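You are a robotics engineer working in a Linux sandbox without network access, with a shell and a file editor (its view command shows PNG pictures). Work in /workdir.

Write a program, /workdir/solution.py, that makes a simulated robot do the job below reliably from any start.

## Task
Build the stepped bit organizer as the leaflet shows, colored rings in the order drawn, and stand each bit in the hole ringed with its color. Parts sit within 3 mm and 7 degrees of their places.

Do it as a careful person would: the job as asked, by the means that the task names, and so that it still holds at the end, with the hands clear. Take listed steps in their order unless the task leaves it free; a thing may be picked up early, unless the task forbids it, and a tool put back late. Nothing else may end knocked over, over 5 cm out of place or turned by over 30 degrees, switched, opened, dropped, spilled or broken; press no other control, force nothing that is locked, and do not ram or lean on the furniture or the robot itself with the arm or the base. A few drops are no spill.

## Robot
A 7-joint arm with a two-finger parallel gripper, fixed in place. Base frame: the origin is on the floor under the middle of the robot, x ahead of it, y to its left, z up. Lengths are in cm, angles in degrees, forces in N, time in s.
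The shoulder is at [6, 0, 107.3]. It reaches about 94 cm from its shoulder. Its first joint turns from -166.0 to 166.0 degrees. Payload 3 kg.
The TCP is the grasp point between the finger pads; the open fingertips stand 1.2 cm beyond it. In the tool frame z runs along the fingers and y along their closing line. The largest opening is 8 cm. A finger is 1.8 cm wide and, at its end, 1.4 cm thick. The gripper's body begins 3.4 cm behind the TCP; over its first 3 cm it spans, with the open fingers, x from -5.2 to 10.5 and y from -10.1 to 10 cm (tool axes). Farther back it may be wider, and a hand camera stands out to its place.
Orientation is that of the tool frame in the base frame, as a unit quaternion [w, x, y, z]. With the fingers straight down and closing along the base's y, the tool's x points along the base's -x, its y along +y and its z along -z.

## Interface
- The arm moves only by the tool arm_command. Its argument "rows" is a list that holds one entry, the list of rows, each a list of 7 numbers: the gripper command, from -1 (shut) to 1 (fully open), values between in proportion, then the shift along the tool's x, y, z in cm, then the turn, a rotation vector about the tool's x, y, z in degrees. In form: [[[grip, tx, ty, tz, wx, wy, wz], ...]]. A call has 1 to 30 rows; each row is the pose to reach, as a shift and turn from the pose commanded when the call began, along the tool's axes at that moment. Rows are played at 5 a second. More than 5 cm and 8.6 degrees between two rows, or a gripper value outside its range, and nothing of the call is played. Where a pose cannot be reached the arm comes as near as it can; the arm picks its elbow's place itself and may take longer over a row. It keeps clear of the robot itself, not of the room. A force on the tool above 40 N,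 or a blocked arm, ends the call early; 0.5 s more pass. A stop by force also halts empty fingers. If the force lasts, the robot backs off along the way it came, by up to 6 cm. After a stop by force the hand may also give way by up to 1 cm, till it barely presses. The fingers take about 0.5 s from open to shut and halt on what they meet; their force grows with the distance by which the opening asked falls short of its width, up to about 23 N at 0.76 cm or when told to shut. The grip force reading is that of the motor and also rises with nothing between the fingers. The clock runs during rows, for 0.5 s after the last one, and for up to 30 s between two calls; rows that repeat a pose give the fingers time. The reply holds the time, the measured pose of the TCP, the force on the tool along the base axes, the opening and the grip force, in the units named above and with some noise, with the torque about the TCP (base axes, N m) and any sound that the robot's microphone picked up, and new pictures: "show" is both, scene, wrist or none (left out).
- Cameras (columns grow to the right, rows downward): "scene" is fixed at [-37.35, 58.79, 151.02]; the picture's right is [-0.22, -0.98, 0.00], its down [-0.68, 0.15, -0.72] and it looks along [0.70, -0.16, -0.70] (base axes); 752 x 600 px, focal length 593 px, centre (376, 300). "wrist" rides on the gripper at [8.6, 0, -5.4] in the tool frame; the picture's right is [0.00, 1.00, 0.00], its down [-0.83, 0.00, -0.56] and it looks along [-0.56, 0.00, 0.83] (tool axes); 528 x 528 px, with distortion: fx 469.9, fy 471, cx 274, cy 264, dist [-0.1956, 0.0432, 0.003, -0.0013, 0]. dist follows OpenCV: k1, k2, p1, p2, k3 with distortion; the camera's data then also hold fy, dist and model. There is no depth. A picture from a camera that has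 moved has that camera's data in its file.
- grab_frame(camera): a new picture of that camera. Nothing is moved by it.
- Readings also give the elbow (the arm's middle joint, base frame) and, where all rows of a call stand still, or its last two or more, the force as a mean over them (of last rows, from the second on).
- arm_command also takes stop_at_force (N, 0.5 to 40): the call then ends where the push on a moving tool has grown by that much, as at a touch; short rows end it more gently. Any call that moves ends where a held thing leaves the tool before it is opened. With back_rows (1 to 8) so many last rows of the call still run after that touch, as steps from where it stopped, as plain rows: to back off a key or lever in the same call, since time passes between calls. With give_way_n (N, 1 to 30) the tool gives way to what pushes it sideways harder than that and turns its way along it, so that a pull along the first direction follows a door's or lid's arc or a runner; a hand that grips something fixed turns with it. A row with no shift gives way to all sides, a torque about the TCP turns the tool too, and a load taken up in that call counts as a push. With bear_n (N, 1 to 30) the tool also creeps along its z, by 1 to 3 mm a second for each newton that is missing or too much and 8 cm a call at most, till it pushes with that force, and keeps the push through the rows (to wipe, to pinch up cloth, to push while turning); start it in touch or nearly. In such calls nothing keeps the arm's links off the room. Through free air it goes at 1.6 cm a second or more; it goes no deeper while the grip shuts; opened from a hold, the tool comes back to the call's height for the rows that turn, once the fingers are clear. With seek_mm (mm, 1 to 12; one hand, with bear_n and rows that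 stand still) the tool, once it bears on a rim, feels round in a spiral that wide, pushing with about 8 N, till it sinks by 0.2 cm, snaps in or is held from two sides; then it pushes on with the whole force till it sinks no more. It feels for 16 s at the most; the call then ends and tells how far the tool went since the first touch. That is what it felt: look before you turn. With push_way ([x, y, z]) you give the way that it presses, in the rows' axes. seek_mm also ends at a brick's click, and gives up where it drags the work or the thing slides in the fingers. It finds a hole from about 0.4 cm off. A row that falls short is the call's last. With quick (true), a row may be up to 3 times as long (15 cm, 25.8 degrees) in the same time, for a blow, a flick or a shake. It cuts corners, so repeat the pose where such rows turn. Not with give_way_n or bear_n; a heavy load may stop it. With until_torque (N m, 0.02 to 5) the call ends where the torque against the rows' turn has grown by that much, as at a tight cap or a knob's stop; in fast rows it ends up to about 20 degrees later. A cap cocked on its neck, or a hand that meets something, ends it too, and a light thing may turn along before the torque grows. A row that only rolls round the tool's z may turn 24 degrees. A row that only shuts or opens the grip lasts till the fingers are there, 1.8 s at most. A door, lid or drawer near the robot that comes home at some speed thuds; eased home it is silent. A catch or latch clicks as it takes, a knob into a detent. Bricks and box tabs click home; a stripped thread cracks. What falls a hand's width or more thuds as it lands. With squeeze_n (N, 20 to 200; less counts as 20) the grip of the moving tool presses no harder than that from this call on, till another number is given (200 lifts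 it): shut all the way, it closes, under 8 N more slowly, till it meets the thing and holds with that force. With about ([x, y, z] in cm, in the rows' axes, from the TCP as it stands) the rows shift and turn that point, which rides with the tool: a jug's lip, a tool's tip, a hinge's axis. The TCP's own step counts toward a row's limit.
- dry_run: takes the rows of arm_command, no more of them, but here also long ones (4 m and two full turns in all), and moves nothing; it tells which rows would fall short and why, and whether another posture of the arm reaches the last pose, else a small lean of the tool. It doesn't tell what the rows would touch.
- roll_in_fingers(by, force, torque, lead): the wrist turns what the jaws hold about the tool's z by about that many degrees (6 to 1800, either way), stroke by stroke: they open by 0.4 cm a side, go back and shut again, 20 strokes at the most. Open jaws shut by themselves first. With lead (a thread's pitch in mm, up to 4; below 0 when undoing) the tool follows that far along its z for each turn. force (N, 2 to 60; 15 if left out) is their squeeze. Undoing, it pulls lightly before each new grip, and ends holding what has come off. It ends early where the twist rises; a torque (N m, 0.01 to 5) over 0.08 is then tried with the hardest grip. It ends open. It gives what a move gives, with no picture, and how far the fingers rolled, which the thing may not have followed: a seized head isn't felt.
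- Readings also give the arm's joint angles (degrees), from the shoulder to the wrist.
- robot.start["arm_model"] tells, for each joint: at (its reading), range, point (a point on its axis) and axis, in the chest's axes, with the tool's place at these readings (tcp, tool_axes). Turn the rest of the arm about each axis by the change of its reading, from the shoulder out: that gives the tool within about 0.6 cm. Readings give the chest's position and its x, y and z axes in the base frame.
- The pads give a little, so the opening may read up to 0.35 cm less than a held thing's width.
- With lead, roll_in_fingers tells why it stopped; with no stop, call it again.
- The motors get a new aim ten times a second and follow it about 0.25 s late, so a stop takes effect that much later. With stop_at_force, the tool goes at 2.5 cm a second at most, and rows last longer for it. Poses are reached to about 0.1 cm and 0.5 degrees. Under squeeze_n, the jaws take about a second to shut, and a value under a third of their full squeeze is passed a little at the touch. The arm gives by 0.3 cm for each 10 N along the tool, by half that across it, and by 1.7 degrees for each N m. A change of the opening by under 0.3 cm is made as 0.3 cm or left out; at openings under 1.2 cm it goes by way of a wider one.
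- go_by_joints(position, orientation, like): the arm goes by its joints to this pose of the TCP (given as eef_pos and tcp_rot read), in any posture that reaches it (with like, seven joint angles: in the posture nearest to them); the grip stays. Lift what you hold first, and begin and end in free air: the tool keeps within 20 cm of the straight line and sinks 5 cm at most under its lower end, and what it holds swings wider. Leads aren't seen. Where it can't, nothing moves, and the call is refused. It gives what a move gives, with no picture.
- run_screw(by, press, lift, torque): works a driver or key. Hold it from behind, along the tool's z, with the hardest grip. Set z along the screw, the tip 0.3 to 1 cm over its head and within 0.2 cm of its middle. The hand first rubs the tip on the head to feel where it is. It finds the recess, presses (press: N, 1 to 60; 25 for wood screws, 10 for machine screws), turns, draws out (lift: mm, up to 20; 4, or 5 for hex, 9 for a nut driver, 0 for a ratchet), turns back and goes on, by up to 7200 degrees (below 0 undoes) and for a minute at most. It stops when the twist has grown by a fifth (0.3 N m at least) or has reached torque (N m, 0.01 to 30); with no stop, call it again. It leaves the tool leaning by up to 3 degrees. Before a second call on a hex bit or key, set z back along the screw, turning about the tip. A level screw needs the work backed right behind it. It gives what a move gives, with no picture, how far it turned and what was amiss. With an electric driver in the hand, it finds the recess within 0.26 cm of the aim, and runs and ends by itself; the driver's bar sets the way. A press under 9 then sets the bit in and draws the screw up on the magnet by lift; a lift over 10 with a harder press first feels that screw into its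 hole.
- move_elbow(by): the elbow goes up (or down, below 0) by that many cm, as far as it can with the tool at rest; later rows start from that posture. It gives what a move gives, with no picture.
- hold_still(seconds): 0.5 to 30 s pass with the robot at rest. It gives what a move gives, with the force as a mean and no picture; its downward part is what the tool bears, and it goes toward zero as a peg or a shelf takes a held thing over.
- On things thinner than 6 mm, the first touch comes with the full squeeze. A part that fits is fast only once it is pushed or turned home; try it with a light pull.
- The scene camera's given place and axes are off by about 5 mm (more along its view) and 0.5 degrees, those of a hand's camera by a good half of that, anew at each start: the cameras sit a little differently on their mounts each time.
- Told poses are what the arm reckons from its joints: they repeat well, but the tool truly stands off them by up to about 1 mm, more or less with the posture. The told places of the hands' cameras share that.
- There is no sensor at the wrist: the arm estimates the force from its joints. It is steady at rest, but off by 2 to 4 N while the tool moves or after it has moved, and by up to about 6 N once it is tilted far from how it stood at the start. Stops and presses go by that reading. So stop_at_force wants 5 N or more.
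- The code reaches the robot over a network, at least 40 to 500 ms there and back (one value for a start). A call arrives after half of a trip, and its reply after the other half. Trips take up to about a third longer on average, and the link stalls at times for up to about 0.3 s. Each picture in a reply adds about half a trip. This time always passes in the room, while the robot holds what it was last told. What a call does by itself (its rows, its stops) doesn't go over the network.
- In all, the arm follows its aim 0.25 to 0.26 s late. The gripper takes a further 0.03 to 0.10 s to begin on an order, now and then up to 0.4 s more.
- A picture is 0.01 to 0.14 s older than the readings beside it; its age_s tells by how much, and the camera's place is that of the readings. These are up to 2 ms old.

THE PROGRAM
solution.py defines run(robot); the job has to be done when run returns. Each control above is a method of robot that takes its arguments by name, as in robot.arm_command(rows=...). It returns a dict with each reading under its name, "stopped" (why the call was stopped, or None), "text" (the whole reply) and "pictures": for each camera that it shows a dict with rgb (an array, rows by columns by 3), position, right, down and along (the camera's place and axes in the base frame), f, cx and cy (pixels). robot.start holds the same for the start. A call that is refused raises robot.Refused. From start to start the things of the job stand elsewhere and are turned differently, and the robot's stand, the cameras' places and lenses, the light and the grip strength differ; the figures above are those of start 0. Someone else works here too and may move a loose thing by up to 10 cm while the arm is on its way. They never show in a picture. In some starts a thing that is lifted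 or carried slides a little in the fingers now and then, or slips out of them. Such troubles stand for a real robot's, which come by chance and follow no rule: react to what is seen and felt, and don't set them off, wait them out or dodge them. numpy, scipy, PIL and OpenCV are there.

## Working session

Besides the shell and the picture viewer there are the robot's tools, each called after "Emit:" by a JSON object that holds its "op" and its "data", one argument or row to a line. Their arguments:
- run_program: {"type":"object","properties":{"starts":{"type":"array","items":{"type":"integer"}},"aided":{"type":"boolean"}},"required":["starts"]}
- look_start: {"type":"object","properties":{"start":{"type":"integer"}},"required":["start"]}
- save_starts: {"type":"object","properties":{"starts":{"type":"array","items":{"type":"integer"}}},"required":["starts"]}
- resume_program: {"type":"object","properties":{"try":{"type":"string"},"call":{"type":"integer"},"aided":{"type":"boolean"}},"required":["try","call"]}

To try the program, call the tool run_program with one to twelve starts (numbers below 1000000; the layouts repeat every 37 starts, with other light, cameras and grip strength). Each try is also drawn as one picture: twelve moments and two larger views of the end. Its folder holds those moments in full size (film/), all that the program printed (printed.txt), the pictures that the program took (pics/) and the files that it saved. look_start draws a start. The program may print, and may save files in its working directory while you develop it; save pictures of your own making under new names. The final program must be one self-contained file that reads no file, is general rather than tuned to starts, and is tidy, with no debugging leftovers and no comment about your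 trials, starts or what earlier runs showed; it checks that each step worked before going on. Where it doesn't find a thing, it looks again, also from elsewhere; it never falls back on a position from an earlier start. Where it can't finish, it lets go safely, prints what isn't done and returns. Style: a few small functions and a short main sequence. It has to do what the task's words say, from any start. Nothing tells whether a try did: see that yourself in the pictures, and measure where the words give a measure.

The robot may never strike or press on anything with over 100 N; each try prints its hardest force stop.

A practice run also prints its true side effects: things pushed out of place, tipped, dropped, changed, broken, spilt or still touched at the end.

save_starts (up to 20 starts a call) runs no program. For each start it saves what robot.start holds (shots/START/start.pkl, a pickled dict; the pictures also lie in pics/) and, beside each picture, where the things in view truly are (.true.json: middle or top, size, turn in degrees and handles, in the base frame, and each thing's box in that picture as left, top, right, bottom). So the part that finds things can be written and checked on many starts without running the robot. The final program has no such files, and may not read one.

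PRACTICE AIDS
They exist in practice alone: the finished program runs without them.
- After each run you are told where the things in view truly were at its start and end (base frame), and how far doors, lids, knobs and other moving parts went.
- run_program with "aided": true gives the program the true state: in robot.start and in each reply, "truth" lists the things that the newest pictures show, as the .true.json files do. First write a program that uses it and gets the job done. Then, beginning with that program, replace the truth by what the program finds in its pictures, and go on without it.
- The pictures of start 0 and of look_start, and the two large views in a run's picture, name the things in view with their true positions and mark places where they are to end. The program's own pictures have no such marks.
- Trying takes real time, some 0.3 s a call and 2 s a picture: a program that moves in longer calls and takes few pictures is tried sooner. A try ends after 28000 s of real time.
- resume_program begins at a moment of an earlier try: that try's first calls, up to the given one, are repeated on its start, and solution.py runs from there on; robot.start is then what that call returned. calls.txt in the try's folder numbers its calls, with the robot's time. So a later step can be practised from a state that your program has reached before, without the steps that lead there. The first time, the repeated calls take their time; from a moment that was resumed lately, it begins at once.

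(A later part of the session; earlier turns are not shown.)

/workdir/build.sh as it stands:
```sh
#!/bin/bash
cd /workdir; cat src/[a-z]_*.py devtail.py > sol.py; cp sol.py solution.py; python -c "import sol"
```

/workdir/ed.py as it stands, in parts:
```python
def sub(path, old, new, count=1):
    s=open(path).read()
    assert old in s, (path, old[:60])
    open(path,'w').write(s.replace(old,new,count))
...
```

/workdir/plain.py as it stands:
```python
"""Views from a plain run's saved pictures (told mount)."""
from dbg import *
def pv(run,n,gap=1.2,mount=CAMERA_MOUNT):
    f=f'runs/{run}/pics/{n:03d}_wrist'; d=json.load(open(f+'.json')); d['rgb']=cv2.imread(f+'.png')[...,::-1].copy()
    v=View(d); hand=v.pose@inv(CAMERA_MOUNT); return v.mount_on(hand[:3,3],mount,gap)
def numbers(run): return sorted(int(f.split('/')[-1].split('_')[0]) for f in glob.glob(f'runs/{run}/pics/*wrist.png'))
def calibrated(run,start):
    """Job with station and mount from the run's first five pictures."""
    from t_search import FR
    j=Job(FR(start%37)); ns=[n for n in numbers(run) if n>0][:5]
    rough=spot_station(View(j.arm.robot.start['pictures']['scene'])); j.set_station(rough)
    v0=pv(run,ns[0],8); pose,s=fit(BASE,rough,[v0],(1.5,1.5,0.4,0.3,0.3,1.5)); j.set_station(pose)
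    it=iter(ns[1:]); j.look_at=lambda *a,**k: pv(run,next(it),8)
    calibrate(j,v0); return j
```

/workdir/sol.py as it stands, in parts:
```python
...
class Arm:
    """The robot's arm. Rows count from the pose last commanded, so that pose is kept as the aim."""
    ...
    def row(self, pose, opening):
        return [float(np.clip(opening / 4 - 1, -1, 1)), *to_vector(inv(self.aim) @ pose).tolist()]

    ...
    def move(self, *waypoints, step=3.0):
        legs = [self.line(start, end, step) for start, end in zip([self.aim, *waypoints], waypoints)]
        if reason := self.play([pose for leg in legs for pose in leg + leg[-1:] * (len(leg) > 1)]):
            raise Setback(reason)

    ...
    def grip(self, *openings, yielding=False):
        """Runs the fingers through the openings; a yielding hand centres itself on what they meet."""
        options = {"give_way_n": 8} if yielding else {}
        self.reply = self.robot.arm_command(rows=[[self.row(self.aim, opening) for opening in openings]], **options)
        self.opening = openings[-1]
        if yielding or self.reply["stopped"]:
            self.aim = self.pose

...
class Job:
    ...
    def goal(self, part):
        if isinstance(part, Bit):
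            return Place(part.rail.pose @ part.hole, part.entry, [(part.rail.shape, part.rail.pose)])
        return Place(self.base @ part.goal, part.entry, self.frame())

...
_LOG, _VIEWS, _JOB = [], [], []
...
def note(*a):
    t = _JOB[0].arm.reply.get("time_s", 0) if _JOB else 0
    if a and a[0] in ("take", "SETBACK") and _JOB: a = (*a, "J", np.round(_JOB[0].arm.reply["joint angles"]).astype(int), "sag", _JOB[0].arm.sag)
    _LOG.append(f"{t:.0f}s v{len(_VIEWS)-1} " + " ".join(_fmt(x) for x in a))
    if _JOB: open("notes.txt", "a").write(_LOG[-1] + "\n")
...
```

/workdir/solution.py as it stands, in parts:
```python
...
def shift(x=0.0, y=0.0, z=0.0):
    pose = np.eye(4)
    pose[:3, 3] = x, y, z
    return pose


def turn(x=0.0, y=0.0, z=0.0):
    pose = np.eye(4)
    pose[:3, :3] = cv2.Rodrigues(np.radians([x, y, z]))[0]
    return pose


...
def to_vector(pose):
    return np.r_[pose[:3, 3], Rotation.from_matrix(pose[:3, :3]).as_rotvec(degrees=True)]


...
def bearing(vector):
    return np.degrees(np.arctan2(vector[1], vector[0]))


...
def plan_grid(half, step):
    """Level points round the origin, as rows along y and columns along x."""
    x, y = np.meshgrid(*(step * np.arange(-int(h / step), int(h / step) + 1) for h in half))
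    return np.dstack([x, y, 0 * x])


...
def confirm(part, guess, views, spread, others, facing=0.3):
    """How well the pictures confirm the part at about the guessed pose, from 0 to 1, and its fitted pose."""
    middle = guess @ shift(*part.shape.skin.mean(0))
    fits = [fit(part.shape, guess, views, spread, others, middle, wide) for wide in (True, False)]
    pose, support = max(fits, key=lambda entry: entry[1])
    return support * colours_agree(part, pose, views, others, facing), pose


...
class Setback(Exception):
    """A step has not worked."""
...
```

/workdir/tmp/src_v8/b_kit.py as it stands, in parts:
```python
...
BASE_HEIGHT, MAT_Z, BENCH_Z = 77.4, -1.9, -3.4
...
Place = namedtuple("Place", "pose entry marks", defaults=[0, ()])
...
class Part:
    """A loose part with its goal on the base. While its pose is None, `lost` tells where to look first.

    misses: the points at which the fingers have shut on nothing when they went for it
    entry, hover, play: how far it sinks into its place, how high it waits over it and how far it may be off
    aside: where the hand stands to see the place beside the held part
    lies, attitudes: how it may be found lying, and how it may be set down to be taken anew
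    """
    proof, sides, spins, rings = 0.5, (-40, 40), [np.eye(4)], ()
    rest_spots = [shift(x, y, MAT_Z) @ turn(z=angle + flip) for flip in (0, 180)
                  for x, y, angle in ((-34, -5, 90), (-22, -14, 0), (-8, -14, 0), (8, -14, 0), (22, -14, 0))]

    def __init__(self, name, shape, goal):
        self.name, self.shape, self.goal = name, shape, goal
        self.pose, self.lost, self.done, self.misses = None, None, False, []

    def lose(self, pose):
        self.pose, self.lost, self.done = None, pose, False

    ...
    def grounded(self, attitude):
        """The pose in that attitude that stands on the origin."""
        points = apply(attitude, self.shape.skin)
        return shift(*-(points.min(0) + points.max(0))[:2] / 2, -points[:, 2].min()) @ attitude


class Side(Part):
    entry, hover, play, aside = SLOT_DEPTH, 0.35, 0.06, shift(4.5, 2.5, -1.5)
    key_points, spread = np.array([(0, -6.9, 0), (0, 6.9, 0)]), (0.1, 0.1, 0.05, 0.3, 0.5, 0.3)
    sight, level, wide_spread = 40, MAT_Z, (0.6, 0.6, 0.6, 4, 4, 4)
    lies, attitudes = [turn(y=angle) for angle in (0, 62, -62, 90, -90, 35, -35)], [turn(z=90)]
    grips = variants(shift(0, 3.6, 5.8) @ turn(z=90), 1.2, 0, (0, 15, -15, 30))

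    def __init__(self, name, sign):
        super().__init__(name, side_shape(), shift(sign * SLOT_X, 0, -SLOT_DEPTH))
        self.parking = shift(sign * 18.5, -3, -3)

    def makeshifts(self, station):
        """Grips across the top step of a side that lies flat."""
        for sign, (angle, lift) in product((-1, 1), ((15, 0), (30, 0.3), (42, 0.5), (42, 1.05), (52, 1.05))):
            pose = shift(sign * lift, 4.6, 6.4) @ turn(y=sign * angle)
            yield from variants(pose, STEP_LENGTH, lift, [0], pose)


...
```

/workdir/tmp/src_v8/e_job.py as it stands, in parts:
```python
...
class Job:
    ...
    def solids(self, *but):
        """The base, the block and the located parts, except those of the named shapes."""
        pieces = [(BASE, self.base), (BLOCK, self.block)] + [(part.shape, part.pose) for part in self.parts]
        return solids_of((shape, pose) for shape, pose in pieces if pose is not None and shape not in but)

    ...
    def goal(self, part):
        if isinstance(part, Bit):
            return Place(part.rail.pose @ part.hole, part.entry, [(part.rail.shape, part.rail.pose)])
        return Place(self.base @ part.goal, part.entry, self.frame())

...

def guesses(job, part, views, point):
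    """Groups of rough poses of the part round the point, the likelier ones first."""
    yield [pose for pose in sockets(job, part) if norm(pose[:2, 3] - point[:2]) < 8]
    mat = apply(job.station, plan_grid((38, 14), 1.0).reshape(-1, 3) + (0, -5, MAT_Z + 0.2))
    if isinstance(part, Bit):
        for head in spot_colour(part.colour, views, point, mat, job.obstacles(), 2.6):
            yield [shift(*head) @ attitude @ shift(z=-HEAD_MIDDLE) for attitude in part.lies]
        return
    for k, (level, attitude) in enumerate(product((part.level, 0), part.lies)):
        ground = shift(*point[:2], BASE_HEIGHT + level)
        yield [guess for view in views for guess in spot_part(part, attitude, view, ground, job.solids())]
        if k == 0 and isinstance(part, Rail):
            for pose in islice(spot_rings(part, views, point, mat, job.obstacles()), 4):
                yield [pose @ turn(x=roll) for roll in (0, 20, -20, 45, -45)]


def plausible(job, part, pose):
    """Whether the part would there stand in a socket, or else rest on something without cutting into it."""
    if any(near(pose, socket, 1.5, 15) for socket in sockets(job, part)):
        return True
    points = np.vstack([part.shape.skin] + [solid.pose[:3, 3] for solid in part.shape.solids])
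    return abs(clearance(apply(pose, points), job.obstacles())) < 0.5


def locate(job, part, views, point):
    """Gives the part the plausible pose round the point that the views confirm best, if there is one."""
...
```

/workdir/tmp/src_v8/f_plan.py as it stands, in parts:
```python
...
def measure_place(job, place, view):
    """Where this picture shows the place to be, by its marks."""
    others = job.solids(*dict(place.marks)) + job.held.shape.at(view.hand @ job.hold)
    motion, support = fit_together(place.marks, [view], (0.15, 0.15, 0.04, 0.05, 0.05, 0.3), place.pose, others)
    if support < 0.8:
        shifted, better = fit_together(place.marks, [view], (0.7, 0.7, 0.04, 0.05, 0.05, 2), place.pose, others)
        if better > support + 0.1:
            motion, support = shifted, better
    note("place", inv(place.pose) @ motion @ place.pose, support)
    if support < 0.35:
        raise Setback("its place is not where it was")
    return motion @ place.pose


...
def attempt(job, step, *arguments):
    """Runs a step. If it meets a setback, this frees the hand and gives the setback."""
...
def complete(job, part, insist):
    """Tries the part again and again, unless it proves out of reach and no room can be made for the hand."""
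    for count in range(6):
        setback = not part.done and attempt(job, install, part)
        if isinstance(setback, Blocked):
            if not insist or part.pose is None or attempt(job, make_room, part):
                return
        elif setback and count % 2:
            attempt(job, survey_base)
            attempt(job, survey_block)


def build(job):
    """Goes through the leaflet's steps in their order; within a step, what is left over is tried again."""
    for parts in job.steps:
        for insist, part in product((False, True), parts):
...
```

```bash
cd /workdir; cat ed.py; cat sab3.py; cat sab.py; python - <<'EOF'
from ed import *
sub('src/b_kit.py','''    aside: where the hand stands to see the place beside the held part
''','''    aside: where the hand stands to see the place beside the held part
    proof, place_proof: how well the pictures have to confirm the part, and the place that it goes to
''')
sub('src/b_kit.py','''    proof, sides, spins, rings = 0.5, (-40, 40), [np.eye(4)], ()''','''    proof, place_proof, sides, spins, rings = 0.5, 0.4, (-40, 40), [np.eye(4)], ()''')
sub('src/b_kit.py','''    sight, level, wide_spread = 40, MAT_Z, (0.6, 0.6, 0.6, 4, 4, 4)''','''    sight, level, place_proof, wide_spread = 40, MAT_Z, 0.65, (0.6, 0.6, 0.6, 4, 4, 4)''')
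sub('src/f_plan.py','''    if support < 0.35:
        raise Setback("its place''','''    if support < job.held.place_proof:
        raise Setback("its place''')
sub('src/e_job.py','''            return Place(part.rail.pose @ part.hole, part.entry, [(part.rail.shape, part.rail.pose)])''',
'''            rail = part.rail.pose if part.rail.done else self.base @ part.rail.goal
            return Place(rail @ part.hole, part.entry, [(part.rail.shape, rail)])''')
sub('src/e_job.py','''def guesses(job, part, views, point):''','''def landings(job, part):
    """Groups of poses all round the spot where the part was lost, on the mat or the base, heading as it did."""
    axis = np.ptp(part.key_points, axis=0)
    heading = turn(z=bearing(part.lost[:3, :3] @ axis) - bearing(axis))
    for attitude, level in product(part.lies, (MAT_Z, 0)):
        ground, resting = shift(*part.lost[:2, 3], BASE_HEIGHT + level) @ heading, part.grounded(attitude)
        poses = [ground @ shift(*offset) @ resting for offset in plan_grid((7.5, 7.5), 2.5).reshape(-1, 3)]
        yield [pose for pose in poses if plausible(job, part, pose)]


def guesses(job, part, views, point):''')
sub('src/e_job.py','''                yield [pose @ turn(x=roll) for roll in (0, 20, -20, 45, -45)]
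''','''                yield [pose @ turn(x=roll) for roll in (0, 20, -20, 45, -45)]
    if part.lost is not None and norm(part.lost[:2, 3] - point[:2]) < 1:
        yield from landings(job, part)
''')
sub('src/f_plan.py','''    """Tries the part again and again, unless it proves out of reach and no room can be made for the hand."""
    for count in range(6):
        setback = not part.done and attempt(job, install, part)
        if isinstance(setback, Blocked):
            if not insist or part.pose is None or attempt(job, make_room, part):
                return
        elif setback and count % 2:
            attempt(job, survey_base)
            attempt(job, survey_block)
''','''    """Tries the part again and again, unless it proves out of reach and no room can be made for the hand.
    After a setback the bench is measured anew, and a side that is then found amiss is put right first."""
    for _ in range(6):
        if part.done:
            return
        due = next((side for side in job.sides if not side.done), part) if part in job.rails else part
        setback = attempt(job, install, due)
        if isinstance(setback, Blocked):
            if not insist or due.pose is None or attempt(job, make_room, due):
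                return
        elif setback:
            attempt(job, survey_base if part in job.bits else review)
            attempt(job, survey_block)
''')
EOF
./build.sh; cp tmp/solution_034.py solution.py
cat > t_170.py <<'EOF'
from plain import *
run='036_start170'; j=calibrated(run,170); S=j.station; m=j.arm.mount
side=j.sides[0]; v=pv(run,52,0,m); side.lose(v.hand@inv(side.grips[0].pose)); print(to_vector(inv(S)@side.lost))
V=[pv(run,n,8,m) for n in (55,59)]
t=time.time(); locate(j,side,V,np.r_[side.lost[:2,3],75.5]); print(time.time()-t, to_vector(inv(S)@side.pose), sol._LOG[-1])
side.lose(side.lost); print([len(g) for g in landings(j,side)])
t=time.time()
for g in landings(j,side):
    R=sorted([confirm(side,x,V,side.wide_spread,j.solids()) for x in g],key=lambda r:-r[0]); print([(round(float(s),2),plausible(j,side,p)) for s,p in R[:3]])
print(time.time()-t)
EOF
python t_170.py
```

```text
def sub(path, old, new, count=1):
    s=open(path).read()
    assert old in s, (path, old[:60])
    open(path,'w').write(s.replace(old,new,count))
def cut(path, start, end, new):
    s=open(path).read(); i=s.index(start); j=s.index(end,i) if end else len(s)
    open(path,'w').write(s[:i]+new+s[j:])


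# ===== test hook: frame parts are gripped off centre, or let go over the organizer =====
_s3 = {"mode": "MODE", "seen": set()}
def _rng(job):
    if "rng" not in _s3: _s3["rng"] = np.random.default_rng(int(job.arm.robot.start["pictures"]["scene"]["rgb"].sum()))
    return _s3["rng"]
_grasp0 = grasp
def grasp(job, part, plan):
    if _s3["mode"] == "offset" and isinstance(part, Rail) and part.name not in _s3["seen"]:
        _s3["seen"].add(part.name); pitch = LEAFLET[part.name][0]
        x = _rng(job).choice([1.2, 1.7, 3, pitch, pitch]) * _rng(job).choice([-1, 1])
        blind = _rng(job).random() < 0.4
        part.was_set_back = bool(blind)
        print("HOOK offset", part.name, x, "blind" if blind else ""); note("HOOK offset", x, blind)
        moved = plan._replace(source=plan.source @ shift(x))
        if not job.arm.reaches([moved.source @ plan.grip.pose]): moved = plan._replace(source=plan.source @ shift(-x))
        job.arm.move(moved.source @ plan.grip.pose @ STANDOFF)
        return _grasp0(job, part, moved)
    return _grasp0(job, part, plan)
_line_up0 = line_up
def line_up(job, place):
    part, arm = job.held, job.arm
    if _s3["mode"] == "drop" and part.name not in _s3["seen"] and _rng(job).random() < 0.6:
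        _s3["seen"].add(part.name); r = _rng(job)
        off = shift(r.uniform(-7, 3), r.uniform(-2.5, 2.5), place.entry + r.uniform(2.5, 4)) @ turn(z=r.uniform(-12, 12))
        if isinstance(part, Side): off = shift(-np.sign(part.goal[0, 3]) * r.uniform(-2, 6), r.uniform(-1, 1), 3.5)
        job.travel(place.pose @ off @ inv(job.hold))
        arm.grip(arm.gap + 1.5, arm.gap + 1.5); arm.move(shift(z=5) @ arm.aim); arm.grip(0, 0, 0)
        print("HOOK drop", part.name); note("HOOK drop", off)
        raise Setback("dropped on purpose")
    _s3["seen"].add(part.name)
    return _line_up0(job, place)
_build0 = build
def build(job):
    job.steps = job.steps[:4]
    _build0(job)


# ===== test hook: bits are let go on their way, to practise the recovery =====
_sab = {"mode": "MODE", "count": COUNT}
_play0 = Arm.play
def _play3(self, poses, **o):
    job = _JOB[0]
    if "rng" not in _sab:
        _sab["rng"] = np.random.default_rng(int(self.robot.start["pictures"]["scene"]["rgb"].sum()))
        _sab["drops"] = set(_sab["rng"].choice([b.name for b in job.bits], _sab["count"], replace=False))
    if job.held is not None and job.held.name in _sab["drops"] and len(poses) > 10 and not o:
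        _sab["drops"].remove(job.held.name); k = int(_sab["rng"].integers(5, min(12, len(poses) - 4)))
        rows = [self.row(p, 0 if i < k else self.gap + 1.2) for i, p in enumerate(poses[:k + 3])]
        self.reply = self.robot.arm_command(rows=[rows]); self.aim = poses[k + 2]; self.grip(0, 0, 0)
        return "dropped on purpose"
    return _play0(self, poses, **o)
Arm.play = _play3

if _sab["mode"] == "survey":
    _install = install
    def install(job, part):
        if part in job.bits and part.pose is None and part.lost is not None:
            last = np.r_[part.lost[:2, 3], BASE_HEIGHT + MAT_Z]; job.arm.opening = 8
            views = [job.look_at(last, part.sight, side, 64) for side in (-40, 40)]
            locate(job, part, views, last)
            note("CASE", part.name, [t for t in (job.arm.reply.get("truth") or []) if t.get("name", "").startswith(part.colour)])
            part.done, part.pose = True, job.goal(part).pose
            return
        _install(job, part)
    def review(job): pass
[-14.401  -4.508   1.918   0.209  -0.067   0.118]
33.951635122299194 [-14.946  -2.733  -1.945  -0.084  -0.22   -0.976] 0s v-1 locate left side 0.73 [-14.95  -2.73  -1.94  -0.08  -0.22  -0.98]
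[29, 28, 28, 14, 14, 35, 14, 35, 14, 35, 28, 21, 21, 28]
[(0.73, np.True_), (0.72, np.True_), (0.72, np.True_)]
[(0.73, np.True_), (0.73, np.True_), (0.48, np.False_)]
[(0.35, np.False_), (0.35, np.False_), (0.34, np.False_)]
[(0.27, np.False_), (0.25, np.False_), (0.23, np.False_)]
[(0.35, np.False_), (0.28, np.True_), (0.28, np.True_)]
[(0.29, np.False_), (0.28, np.True_), (0.28, np.True_)]
[(0.4, np.True_), (0.39, np.False_), (0.39, np.False_)]
[(0.37, np.True_), (0.37, np.True_), (0.36, np.True_)]
[(0.29, np.True_), (0.28, np.False_), (0.28, np.True_)]
[(0.36, np.False_), (0.35, np.False_), (0.33, np.False_)]
[(0.41, np.False_), (0.41, np.False_), (0.39, np.True_)]
[(0.31, np.True_), (0.29, np.False_), (0.27, np.True_)]
[(0.29, np.True_), (0.29, np.False_), (0.28, np.True_)]
[(0.35, np.True_), (0.35, np.True_), (0.34, np.True_)]
38.31099724769592
```

```bash
cd /workdir; cat > sab4.py <<'EOF'


# ===== test hook: frame parts are let go early in the carry, or the base is shoved by a side =====
_s4 = {"mode": "MODE", "seen": set(), "armed": False}
def _rng(job):
    if "rng" not in _s4: _s4["rng"] = np.random.default_rng(int(job.arm.robot.start["pictures"]["scene"]["rgb"].sum()))
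    return _s4["rng"]
_play4 = Arm.play
def _play5(self, poses, **o):
    job = _JOB[0]
    if _s4["armed"] and not o:
        _s4["armed"] = False; k = int(_rng(job).integers(3, max(4, min(7, len(poses) - 1))))
        poses = poses + poses[-1:] * 4
        rows = [self.row(p, 0 if i < k else self.gap + 1.0) for i, p in enumerate(poses[:k + 3])]
        self.reply = self.robot.arm_command(rows=[rows]); self.aim = poses[k + 2]
        self.move(shift(z=3) @ self.aim); self.grip(0, 0, 0)
        print("HOOK drop", job.held.name, k); note("HOOK drop", k)
        return "dropped on purpose"
    return _play4(self, poses, **o)
Arm.play = _play5
_line_up0 = line_up
def line_up(job, place):
    part, arm, r = job.held, job.arm, _rng(job)
    if part.name not in _s4["seen"]:
        _s4["seen"].add(part.name)
        if _s4["mode"] == "early" and r.random() < (0.8 if isinstance(part, Side) else 0.4):
            _s4["armed"] = True
        if _s4["mode"] == "shove" and isinstance(part, Side) and r.random() < 0.7:
            far = r.choice([0.8, 1.3, 2.0, 3.0, 4.0]); sign = np.sign(part.goal[0, 3])
            edge = (inv(job.station) @ job.base)[0, 3] + sign * 14.4
            low = job.station @ shift(sign * 18.5, -3, -1.0) @ inv(job.hold)
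            arm.move(shift(z=0.2) @ arm.aim); arm.move(job.station @ shift(edge + sign * 0.8, -3, 0.4) @ inv(job.hold))
            arm.move(job.station @ shift(edge + sign * 0.8, -3, -1.0) @ inv(job.hold), job.station @ shift(edge - sign * far, -3, -1.0) @ inv(job.hold), step=1)
            arm.move(shift(z=1.5) @ arm.aim)
            print("HOOK shove", part.name, far); note("HOOK shove", far)
    return _line_up0(job, place)
_build0 = build
def build(job):
    job.steps = job.steps[:4]
    _build0(job)
EOF
./build.sh; sed -e 's/"MODE"/"early"/' sab4.py | cat sol.py - > solution.py; python -c "import solution"
```

```text
(no output)
```

Emit:
{"op": "run_program", "data": {
  "starts": [1,4,7,10,13,16,22,30],
  "aided": true
}}

```text
start 1: the program ran to its end; ended at 641 s after 301 calls; force stops 0; side effects: none; picture: runs/037_start1/film.png
truly, at the start (base frame, cm): stepped side middle [41.1, 55.9, 78.6], turned -45.0 degrees; stepped side middle [67.2, 29.8, 78.6], turned -45.0 degrees; pink cone stone middle [77.1, 23.4, 78.7], turned -45.0 degrees; green barrel stone middle [72.8, 12.1, 78.5], turned -45.0 degrees; orange bullet stone middle [77.4, 30.8, 78.7], turned -45.0 degrees; blue wheel stone middle [65.8, 19.1, 78.1], turned -45.0 degrees; grey cup stone middle [76.7, 16.0, 78.3], turned -45.0 degrees; five hole rail middle [32.6, 64.4, 76.5], turned 45.0 degrees; brown coarse drum middle [81.0, 27.3, 78.4], turned -45.0 degrees; black fine drum middle [69.7, 23.0, 78.3], turned -45.0 degrees; red flap sander middle [80.6, 19.8, 78.1], turned -45.0 degrees; purple abrasive buff middle [69.3, 15.6, 78.2], turned -45.0 degrees; four hole rail middle [27.7, 76.7, 76.1], turned -169.0 degrees; white felt bob middle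 [73.5, 26.9, 78.3], turned -45.0 degrees; yellow cotton mop middle [84.5, 23.7, 78.2], turned -45.0 degrees; teal rubber point middle [73.2, 19.5, 78.8], turned -45.0 degrees
truly, at the end (base frame, cm): stepped side middle [47.9, 53.4, 80.4], turned -45.0 degrees; stepped side middle [64.6, 36.5, 80.4], turned -45.0 degrees; pink cone stone middle [77.1, 23.4, 78.7], turned -45.0 degrees; green barrel stone middle [72.8, 12.1, 78.5], turned -45.0 degrees; orange bullet stone middle [77.4, 30.8, 78.7], turned -45.0 degrees; blue wheel stone middle [65.8, 19.1, 78.1], turned -45.0 degrees; grey cup stone middle [76.7, 16.0, 78.3], turned -45.0 degrees; five hole rail middle [53.0, 41.7, 79.6], turned -45.0 degrees; brown coarse drum middle [81.0, 27.3, 78.4], turned -45.0 degrees; black fine drum middle [69.6, 23.0, 78.3], turned -45.0 degrees; red flap sander middle [80.6, 19.9, 78.1], turned -45.0 degrees; purple abrasive buff middle [69.3, 15.6, 78.2], turned -45.0 degrees; four hole rail middle [56.2, 45.0, 82.0], turned -45.0 degrees; white felt bob middle [73.5, 26.9, 78.3], turned -45.0 degrees; yellow cotton mop middle [84.5, 23.7, 78.2], turned -45.0 degrees; teal rubber point middle [73.2, 19.5, 78.8], turned -45.0 degrees
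HOOK drop left side 3
install left side: dropped on purpose
HOOK drop right side 3
install right side: dropped on purpose
HOOK drop five hole rail 5
install five hole rail: dropped on purpose
HOOK drop three hole rail 5
install three hole rail: dropped on purpose
install three hole rail: it is not where it was
Not done: white bit, yellow bit, teal bit, brown bit, black bit, red bit, purple bit, pink bit, green bit, orange bit, blue bit, grey bit

start 4: the program ran to its end; ended at 544 s after 262 calls; force stops 0; side effects: none; picture: runs/037_start4/film.png
truly, at the start (base frame, cm): stepped side middle [34.0, 63.0, 78.6], turned -45.0 degrees; stepped side middle [60.2, 36.8, 78.6], turned -45.0 degrees; pink cone stone middle [70.0, 30.5, 78.7], turned -45.0 degrees; green barrel stone middle [65.8, 19.1, 78.5], turned -45.0 degrees; orange bullet stone middle [70.3, 37.9, 78.7], turned -45.0 degrees; blue wheel stone middle [58.7, 26.2, 78.1], turned -45.0 degrees; grey cup stone middle [69.6, 23.0, 78.3], turned -45.0 degrees; five hole rail middle [28.0, 73.0, 76.5], turned 44.0 degrees; brown coarse drum middle [73.9, 34.3, 78.4], turned -45.0 degrees; black fine drum middle [62.6, 30.1, 78.3], turned -45.0 degrees; red flap sander middle [73.5, 26.9, 78.1], turned -45.0 degrees; purple abrasive buff middle [62.2, 22.7, 78.2], turned -45.0 degrees; four hole rail middle [27.8, 82.0, 76.5], turned -134.0 degrees; white felt bob middle [66.5, 34.0, 78.3], turned -45.0 degrees; yellow cotton mop middle [77.4, 30.8, 78.2], turned -45.0 degrees; teal rubber point middle [66.1, 26.6, 78.8], turned -45.0 degrees
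truly, at the end (base frame, cm): stepped side middle [40.9, 60.6, 80.4], turned -45.0 degrees; stepped side middle [57.7, 43.7, 80.4], turned -45.0 degrees; pink cone stone middle [70.0, 30.5, 78.7], turned -45.0 degrees; green barrel stone middle [65.8, 19.1, 78.5], turned -45.0 degrees; orange bullet stone middle [70.3, 37.9, 78.7], turned -45.0 degrees; blue wheel stone middle [58.7, 26.2, 78.1], turned -45.0 degrees; grey cup stone middle [69.6, 23.0, 78.3], turned -45.0 degrees; five hole rail middle [46.1, 48.9, 79.6], turned -45.0 degrees; brown coarse drum middle [73.9, 34.3, 78.4], turned -45.0 degrees; black fine drum middle [62.6, 30.1, 78.3], turned -45.0 degrees; red flap sander middle [73.5, 26.9, 78.1], turned -45.0 degrees; purple abrasive buff middle [62.2, 22.7, 78.2], turned -45.0 degrees; four hole rail middle [49.3, 52.2, 82.0], turned -45.0 degrees; white felt bob middle [66.5, 34.0, 78.3], turned -45.0 degrees; yellow cotton mop middle [77.4, 30.8, 78.2], turned -45.0 degrees; teal rubber point middle [66.1, 26.6, 78.8], turned -45.0 degrees
HOOK drop left side 3
install left side: dropped on purpose
HOOK drop right side 5
install right side: dropped on purpose
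HOOK drop three hole rail 3
install three hole rail: dropped on purpose
install three hole rail: it is not where it was
Not done: white bit, yellow bit, teal bit, brown bit, black bit, red bit, purple bit, pink bit, green bit, orange bit, blue bit, grey bit

start 7: the program ran to its end; ended at 1462 s after 545 calls; force stops 0; side effects: none; picture: runs/037_start7/film.png
truly, at the start (base frame, cm): stepped side middle [41.1, 48.9, 78.6], turned -45.0 degrees; stepped side middle [67.2, 22.7, 78.6], turned -45.0 degrees; pink cone stone middle [77.1, 16.3, 78.7], turned -45.0 degrees; green barrel stone middle [72.8, 5.0, 78.5], turned -45.0 degrees; orange bullet stone middle [77.4, 23.7, 78.7], turned -45.0 degrees; blue wheel stone middle [65.8, 12.1, 78.1], turned -45.0 degrees; grey cup stone middle [76.7, 8.9, 78.3], turned -45.0 degrees; five hole rail middle [32.6, 57.3, 76.5], turned 45.0 degrees; brown coarse drum middle [81.0, 20.2, 78.4], turned -45.0 degrees; black fine drum middle [69.6, 16.0, 78.3], turned -45.0 degrees; red flap sander middle [80.6, 12.8, 78.1], turned -45.0 degrees; purple abrasive buff middle [69.3, 8.5, 78.2], turned -45.0 degrees; four hole rail middle [25.4, 69.2, 75.7], turned -145.0 degrees; white felt bob middle [73.5, 19.8, 78.3], turned -45.0 degrees; yellow cotton mop middle [84.5, 16.7, 78.2], turned -45.0 degrees; teal rubber point middle [73.2, 12.4, 78.8], turned -45.0 degrees
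truly, at the end (base frame, cm): stepped side middle [47.9, 46.3, 80.4], turned -45.0 degrees; stepped side middle [64.8, 29.5, 80.4], turned -45.0 degrees; pink cone stone middle [77.1, 16.3, 78.7], turned -45.0 degrees; green barrel stone middle [72.8, 5.0, 78.5], turned -45.0 degrees; orange bullet stone middle [77.4, 23.7, 78.7], turned -45.0 degrees; blue wheel stone middle [65.8, 12.1, 78.1], turned -45.0 degrees; grey cup stone middle [76.7, 8.9, 78.3], turned -45.0 degrees; five hole rail middle [53.1, 34.7, 79.6], turned -45.0 degrees; brown coarse drum middle [81.0, 20.2, 78.4], turned -45.0 degrees; black fine drum middle [69.6, 16.0, 78.3], turned -45.0 degrees; red flap sander middle [80.6, 12.8, 78.1], turned -45.0 degrees; purple abrasive buff middle [69.3, 8.5, 78.2], turned -45.0 degrees; four hole rail middle [56.4, 37.9, 82.0], turned -45.0 degrees; white felt bob middle [73.5, 19.9, 78.3], turned -45.0 degrees; yellow cotton mop middle [84.5, 16.7, 78.2], turned -45.0 degrees; teal rubber point middle [73.2, 12.4, 78.8], turned -45.0 degrees
HOOK drop left side 3
install left side: dropped on purpose
install left side: it is not found
HOOK drop right side 4
install right side: dropped on purpose
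install right side: there is no viewpoint
install left side: it is not found
HOOK drop five hole rail 3
install five hole rail: dropped on purpose
HOOK drop three hole rail 6
install three hole rail: dropped on purpose
install three hole rail: it is not gripped where it should be
Not done: white bit, yellow bit, teal bit, brown bit, black bit, red bit, purple bit, pink bit, green bit, orange bit, blue bit, grey bit

start 10: the program ran to its end; ended at 475 s after 237 calls; force stops 0; side effects: none; picture: runs/037_start10/film.png
truly, at the start (base frame, cm): stepped side middle [44.6, 59.5, 78.6], turned -45.0 degrees; stepped side middle [70.8, 33.3, 78.6], turned -45.0 degrees; pink cone stone middle [80.6, 26.9, 78.7], turned -45.0 degrees; green barrel stone middle [76.4, 15.6, 78.5], turned -45.0 degrees; orange bullet stone middle [81.0, 34.3, 78.7], turned -45.0 degrees; blue wheel stone middle [69.3, 22.7, 78.1], turned -45.0 degrees; grey cup stone middle [80.3, 19.5, 78.3], turned -45.0 degrees; five hole rail middle [36.1, 68.0, 76.5], turned 45.0 degrees; brown coarse drum middle [84.5, 30.8, 78.4], turned -45.0 degrees; black fine drum middle [73.2, 26.6, 78.3], turned -45.0 degrees; red flap sander middle [84.2, 23.4, 78.1], turned -45.0 degrees; purple abrasive buff middle [72.8, 19.1, 78.2], turned -45.0 degrees; four hole rail middle [24.5, 75.2, 76.1], turned 86.0 degrees; white felt bob middle [77.1, 30.4, 78.3], turned -45.0 degrees; yellow cotton mop middle [88.0, 27.3, 78.2], turned -45.0 degrees; teal rubber point middle [76.7, 23.0, 78.8], turned -45.0 degrees
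truly, at the end (base frame, cm): stepped side middle [51.4, 56.9, 80.4], turned -45.0 degrees; stepped side middle [68.3, 40.1, 80.4], turned -45.0 degrees; pink cone stone middle [80.6, 26.9, 78.7], turned -45.0 degrees; green barrel stone middle [76.4, 15.6, 78.5], turned -45.0 degrees; orange bullet stone middle [80.9, 34.3, 78.7], turned -45.0 degrees; blue wheel stone middle [69.3, 22.7, 78.1], turned -45.0 degrees; grey cup stone middle [80.3, 19.5, 78.3], turned -45.0 degrees; five hole rail middle [56.6, 45.3, 79.6], turned -45.0 degrees; brown coarse drum middle [84.5, 30.8, 78.4], turned -45.0 degrees; black fine drum middle [73.2, 26.6, 78.3], turned -45.0 degrees; red flap sander middle [84.1, 23.4, 78.1], turned -45.0 degrees; purple abrasive buff middle [72.8, 19.1, 78.2], turned -45.0 degrees; four hole rail middle [59.9, 48.5, 82.0], turned -45.0 degrees; white felt bob middle [77.1, 30.5, 78.3], turned -45.0 degrees; yellow cotton mop middle [88.0, 27.3, 78.2], turned -45.0 degrees; teal rubber point middle [76.7, 23.0, 78.8], turned -45.0 degrees
HOOK drop right side 4
install right side: dropped on purpose
HOOK drop four hole rail 5
install four hole rail: dropped on purpose
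install four hole rail: it is not where it was
Not done: white bit, yellow bit, teal bit, brown bit, black bit, red bit, purple bit, pink bit, green bit, orange bit, blue bit, grey bit

start 13: the program ran to its end; ended at 481 s after 275 calls; force stops 0; side effects: none; picture: runs/037_start13/film.png
truly, at the start (base frame, cm): stepped side middle [41.1, 55.9, 78.6], turned -45.0 degrees; stepped side middle [67.2, 29.8, 78.6], turned -45.0 degrees; pink cone stone middle [77.1, 23.4, 78.7], turned -45.0 degrees; green barrel stone middle [72.8, 12.1, 78.5], turned -45.0 degrees; orange bullet stone middle [77.4, 30.8, 78.7], turned -45.0 degrees; blue wheel stone middle [65.8, 19.1, 78.1], turned -45.0 degrees; grey cup stone middle [76.7, 16.0, 78.3], turned -45.0 degrees; five hole rail middle [32.6, 64.4, 76.5], turned 45.0 degrees; brown coarse drum middle [81.0, 27.3, 78.4], turned -45.0 degrees; black fine drum middle [69.6, 23.0, 78.3], turned -45.0 degrees; red flap sander middle [80.6, 19.9, 78.1], turned -45.0 degrees; purple abrasive buff middle [69.3, 15.6, 78.2], turned -45.0 degrees; four hole rail middle [28.6, 78.4, 75.0], turned -130.0 degrees; white felt bob middle [73.5, 26.9, 78.3], turned -45.0 degrees; yellow cotton mop middle [84.5, 23.7, 78.2], turned -45.0 degrees; teal rubber point middle [73.2, 19.5, 78.8], turned -45.0 degrees
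truly, at the end (base frame, cm): stepped side middle [47.9, 53.4, 80.4], turned -45.0 degrees; stepped side middle [64.7, 36.6, 80.4], turned -45.0 degrees; pink cone stone middle [77.2, 23.4, 78.7], turned -45.0 degrees; green barrel stone middle [72.9, 12.1, 78.5], turned -45.0 degrees; orange bullet stone middle [77.5, 30.8, 78.7], turned -45.0 degrees; blue wheel stone middle [65.8, 19.2, 78.0], turned -45.0 degrees; grey cup stone middle [76.8, 16.0, 78.3], turned -45.0 degrees; five hole rail middle [53.1, 41.7, 79.6], turned -45.0 degrees; brown coarse drum middle [81.0, 27.3, 78.4], turned -45.0 degrees; black fine drum middle [69.7, 23.1, 78.3], turned -45.0 degrees; red flap sander middle [80.7, 19.9, 78.1], turned -45.0 degrees; purple abrasive buff middle [69.4, 15.6, 78.2], turned -45.0 degrees; four hole rail middle [56.3, 45.0, 82.0], turned -45.0 degrees; white felt bob middle [73.6, 26.9, 78.2], turned -45.0 degrees; yellow cotton mop middle [84.5, 23.8, 78.2], turned -45.0 degrees; teal rubber point middle [73.3, 19.5, 78.8], turned -45.0 degrees
HOOK drop right side 5
install right side: dropped on purpose
HOOK drop five hole rail 4
install five hole rail: dropped on purpose
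install four hole rail: the fingers met something
HOOK drop four hole rail 3
install four hole rail: dropped on purpose
Not done: white bit, yellow bit, teal bit, brown bit, black bit, red bit, purple bit, pink bit, green bit, orange bit, blue bit, grey bit

start 16: the program ran to its end; ended at 289 s after 163 calls; force stops 0; side effects: none; picture: runs/037_start16/film.png
truly, at the start (base frame, cm): stepped side middle [37.5, 59.5, 78.6], turned -45.0 degrees; stepped side middle [63.7, 33.3, 78.6], turned -45.0 degrees; pink cone stone middle [73.5, 26.9, 78.7], turned -45.0 degrees; green barrel stone middle [69.3, 15.6, 78.5], turned -45.0 degrees; orange bullet stone middle [73.9, 34.3, 78.7], turned -45.0 degrees; blue wheel stone middle [62.2, 22.7, 78.1], turned -45.0 degrees; grey cup stone middle [73.2, 19.5, 78.3], turned -45.0 degrees; five hole rail middle [30.5, 67.3, 76.5], turned -136.0 degrees; brown coarse drum middle [77.4, 30.8, 78.4], turned -45.0 degrees; black fine drum middle [66.1, 26.6, 78.3], turned -45.0 degrees; red flap sander middle [77.1, 23.4, 78.1], turned -45.0 degrees; purple abrasive buff middle [65.8, 19.1, 78.2], turned -45.0 degrees; four hole rail middle [27.7, 77.9, 76.5], turned 29.0 degrees; white felt bob middle [70.0, 30.4, 78.3], turned -45.0 degrees; yellow cotton mop middle [81.0, 27.3, 78.2], turned -45.0 degrees; teal rubber point middle [69.6, 23.0, 78.8], turned -45.0 degrees
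truly, at the end (base frame, cm): stepped side middle [44.4, 57.0, 80.4], turned -45.0 degrees; stepped side middle [61.2, 40.1, 80.4], turned -45.0 degrees; pink cone stone middle [73.5, 26.9, 78.7], turned -45.0 degrees; green barrel stone middle [69.3, 15.6, 78.5], turned -45.0 degrees; orange bullet stone middle [73.9, 34.3, 78.7], turned -45.0 degrees; blue wheel stone middle [62.2, 22.7, 78.1], turned -45.0 degrees; grey cup stone middle [73.2, 19.5, 78.3], turned -45.0 degrees; five hole rail middle [49.5, 45.3, 79.6], turned -45.0 degrees; brown coarse drum middle [77.4, 30.8, 78.4], turned -45.0 degrees; black fine drum middle [66.1, 26.6, 78.3], turned -45.0 degrees; red flap sander middle [77.1, 23.4, 78.1], turned -45.0 degrees; purple abrasive buff middle [65.8, 19.1, 78.2], turned -45.0 degrees; four hole rail middle [52.8, 48.6, 82.0], turned -45.0 degrees; white felt bob middle [70.0, 30.5, 78.3], turned -45.0 degrees; yellow cotton mop middle [81.0, 27.3, 78.2], turned -45.0 degrees; teal rubber point middle [69.6, 23.0, 78.8], turned -45.0 degrees
HOOK drop right side 4
install right side: dropped on purpose
Not done: white bit, yellow bit, teal bit, brown bit, black bit, red bit, purple bit, pink bit, green bit, orange bit, blue bit, grey bit

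start 22: the program ran to its end; ended at 377 s after 195 calls; force stops 0; side effects: none; picture: runs/037_start22/film.png
truly, at the start (base frame, cm): stepped side middle [44.6, 45.3, 78.6], turned -45.0 degrees; stepped side middle [70.8, 19.2, 78.6], turned -45.0 degrees; pink cone stone middle [80.6, 12.8, 78.7], turned -45.0 degrees; green barrel stone middle [76.4, 1.5, 78.5], turned -45.0 degrees; orange bullet stone middle [80.9, 20.2, 78.7], turned -45.0 degrees; blue wheel stone middle [69.3, 8.5, 78.1], turned -45.0 degrees; grey cup stone middle [80.3, 5.4, 78.3], turned -45.0 degrees; five hole rail middle [36.1, 53.8, 76.5], turned 45.0 degrees; brown coarse drum middle [84.5, 16.7, 78.4], turned -45.0 degrees; black fine drum middle [73.2, 12.4, 78.3], turned -45.0 degrees; red flap sander middle [84.1, 9.2, 78.1], turned -45.0 degrees; purple abrasive buff middle [72.8, 5.0, 78.2], turned -45.0 degrees; four hole rail middle [30.9, 62.7, 76.4], turned 31.0 degrees; white felt bob middle [77.1, 16.3, 78.3], turned -45.0 degrees; yellow cotton mop middle [88.0, 13.1, 78.2], turned -45.0 degrees; teal rubber point middle [76.7, 8.9, 78.8], turned -45.0 degrees
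truly, at the end (base frame, cm): stepped side middle [51.5, 42.8, 80.4], turned -45.0 degrees; stepped side middle [68.3, 25.9, 80.4], turned -45.0 degrees; pink cone stone middle [80.6, 12.8, 78.7], turned -45.0 degrees; green barrel stone middle [76.4, 1.5, 78.5], turned -45.0 degrees; orange bullet stone middle [80.9, 20.2, 78.7], turned -45.0 degrees; blue wheel stone middle [69.3, 8.5, 78.1], turned -45.0 degrees; grey cup stone middle [80.3, 5.4, 78.3], turned -45.0 degrees; five hole rail middle [56.6, 31.1, 79.6], turned -45.0 degrees; black fine drum middle [73.2, 12.4, 78.3], turned -45.0 degrees; red flap sander middle [84.1, 9.2, 78.1], turned -45.0 degrees; purple abrasive buff middle [72.8, 5.0, 78.2], turned -45.0 degrees; four hole rail middle [59.9, 34.3, 82.0], turned -45.0 degrees; white felt bob middle [77.1, 16.3, 78.3], turned -45.0 degrees; yellow cotton mop middle [88.0, 13.1, 78.2], turned -45.0 degrees; teal rubber point middle [76.7, 8.9, 78.8], turned -45.0 degrees; three hole rail middle [63.1, 37.6, 84.4], turned -45.0 degrees
HOOK drop four hole rail 3
install four hole rail: dropped on purpose
HOOK drop three hole rail 6
install three hole rail: dropped on purpose
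Not done: white bit, yellow bit, teal bit, brown bit, black bit, red bit, purple bit, pink bit, green bit, orange bit, blue bit, grey bit

start 30: the program ran to its end; ended at 324 s after 162 calls; force stops 0; side effects: none; picture: runs/037_start30/film.png
truly, at the start (base frame, cm): stepped side middle [41.1, 55.9, 78.6], turned -45.0 degrees; stepped side middle [67.2, 29.8, 78.6], turned -45.0 degrees; pink cone stone middle [77.1, 23.4, 78.7], turned -45.0 degrees; green barrel stone middle [72.8, 12.1, 78.5], turned -45.0 degrees; orange bullet stone middle [77.4, 30.8, 78.7], turned -45.0 degrees; blue wheel stone middle [65.8, 19.1, 78.1], turned -45.0 degrees; grey cup stone middle [76.7, 16.0, 78.3], turned -45.0 degrees; five hole rail middle [32.6, 64.4, 76.5], turned 45.0 degrees; brown coarse drum middle [81.0, 27.3, 78.4], turned -45.0 degrees; black fine drum middle [69.7, 23.0, 78.3], turned -45.0 degrees; red flap sander middle [80.6, 19.8, 78.1], turned -45.0 degrees; purple abrasive buff middle [69.3, 15.6, 78.2], turned -45.0 degrees; four hole rail middle [30.2, 78.5, 76.0], turned 59.0 degrees; white felt bob middle [73.5, 26.9, 78.3], turned -45.0 degrees; yellow cotton mop middle [84.5, 23.7, 78.2], turned -45.0 degrees; teal rubber point middle [73.2, 19.5, 78.8], turned -45.0 degrees
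truly, at the end (base frame, cm): stepped side middle [47.8, 53.3, 80.4], turned -45.0 degrees; stepped side middle [64.7, 36.5, 80.4], turned -45.0 degrees; pink cone stone middle [77.1, 23.4, 78.7], turned -45.0 degrees; green barrel stone middle [72.8, 12.1, 78.5], turned -45.0 degrees; orange bullet stone middle [77.4, 30.8, 78.7], turned -45.0 degrees; blue wheel stone middle [65.8, 19.1, 78.1], turned -45.0 degrees; grey cup stone middle [76.7, 16.0, 78.3], turned -45.0 degrees; five hole rail middle [53.0, 41.7, 79.6], turned -45.0 degrees; brown coarse drum middle [81.0, 27.3, 78.4], turned -45.0 degrees; black fine drum middle [69.6, 23.0, 78.3], turned -45.0 degrees; red flap sander middle [80.6, 19.9, 78.1], turned -45.0 degrees; purple abrasive buff middle [69.3, 15.6, 78.2], turned -45.0 degrees; four hole rail middle [56.2, 44.9, 82.0], turned -45.0 degrees; white felt bob middle [73.5, 26.9, 78.3], turned -45.0 degrees; yellow cotton mop middle [84.5, 23.7, 78.2], turned -45.0 degrees; teal rubber point middle [73.2, 19.5, 78.8], turned -45.0 degrees
HOOK drop left side 3
install left side: dropped on purpose
Not done: white bit, yellow bit, teal bit, brown bit, black bit, red bit, purple bit, pink bit, green bit, orange bit, blue bit, grey bit
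```

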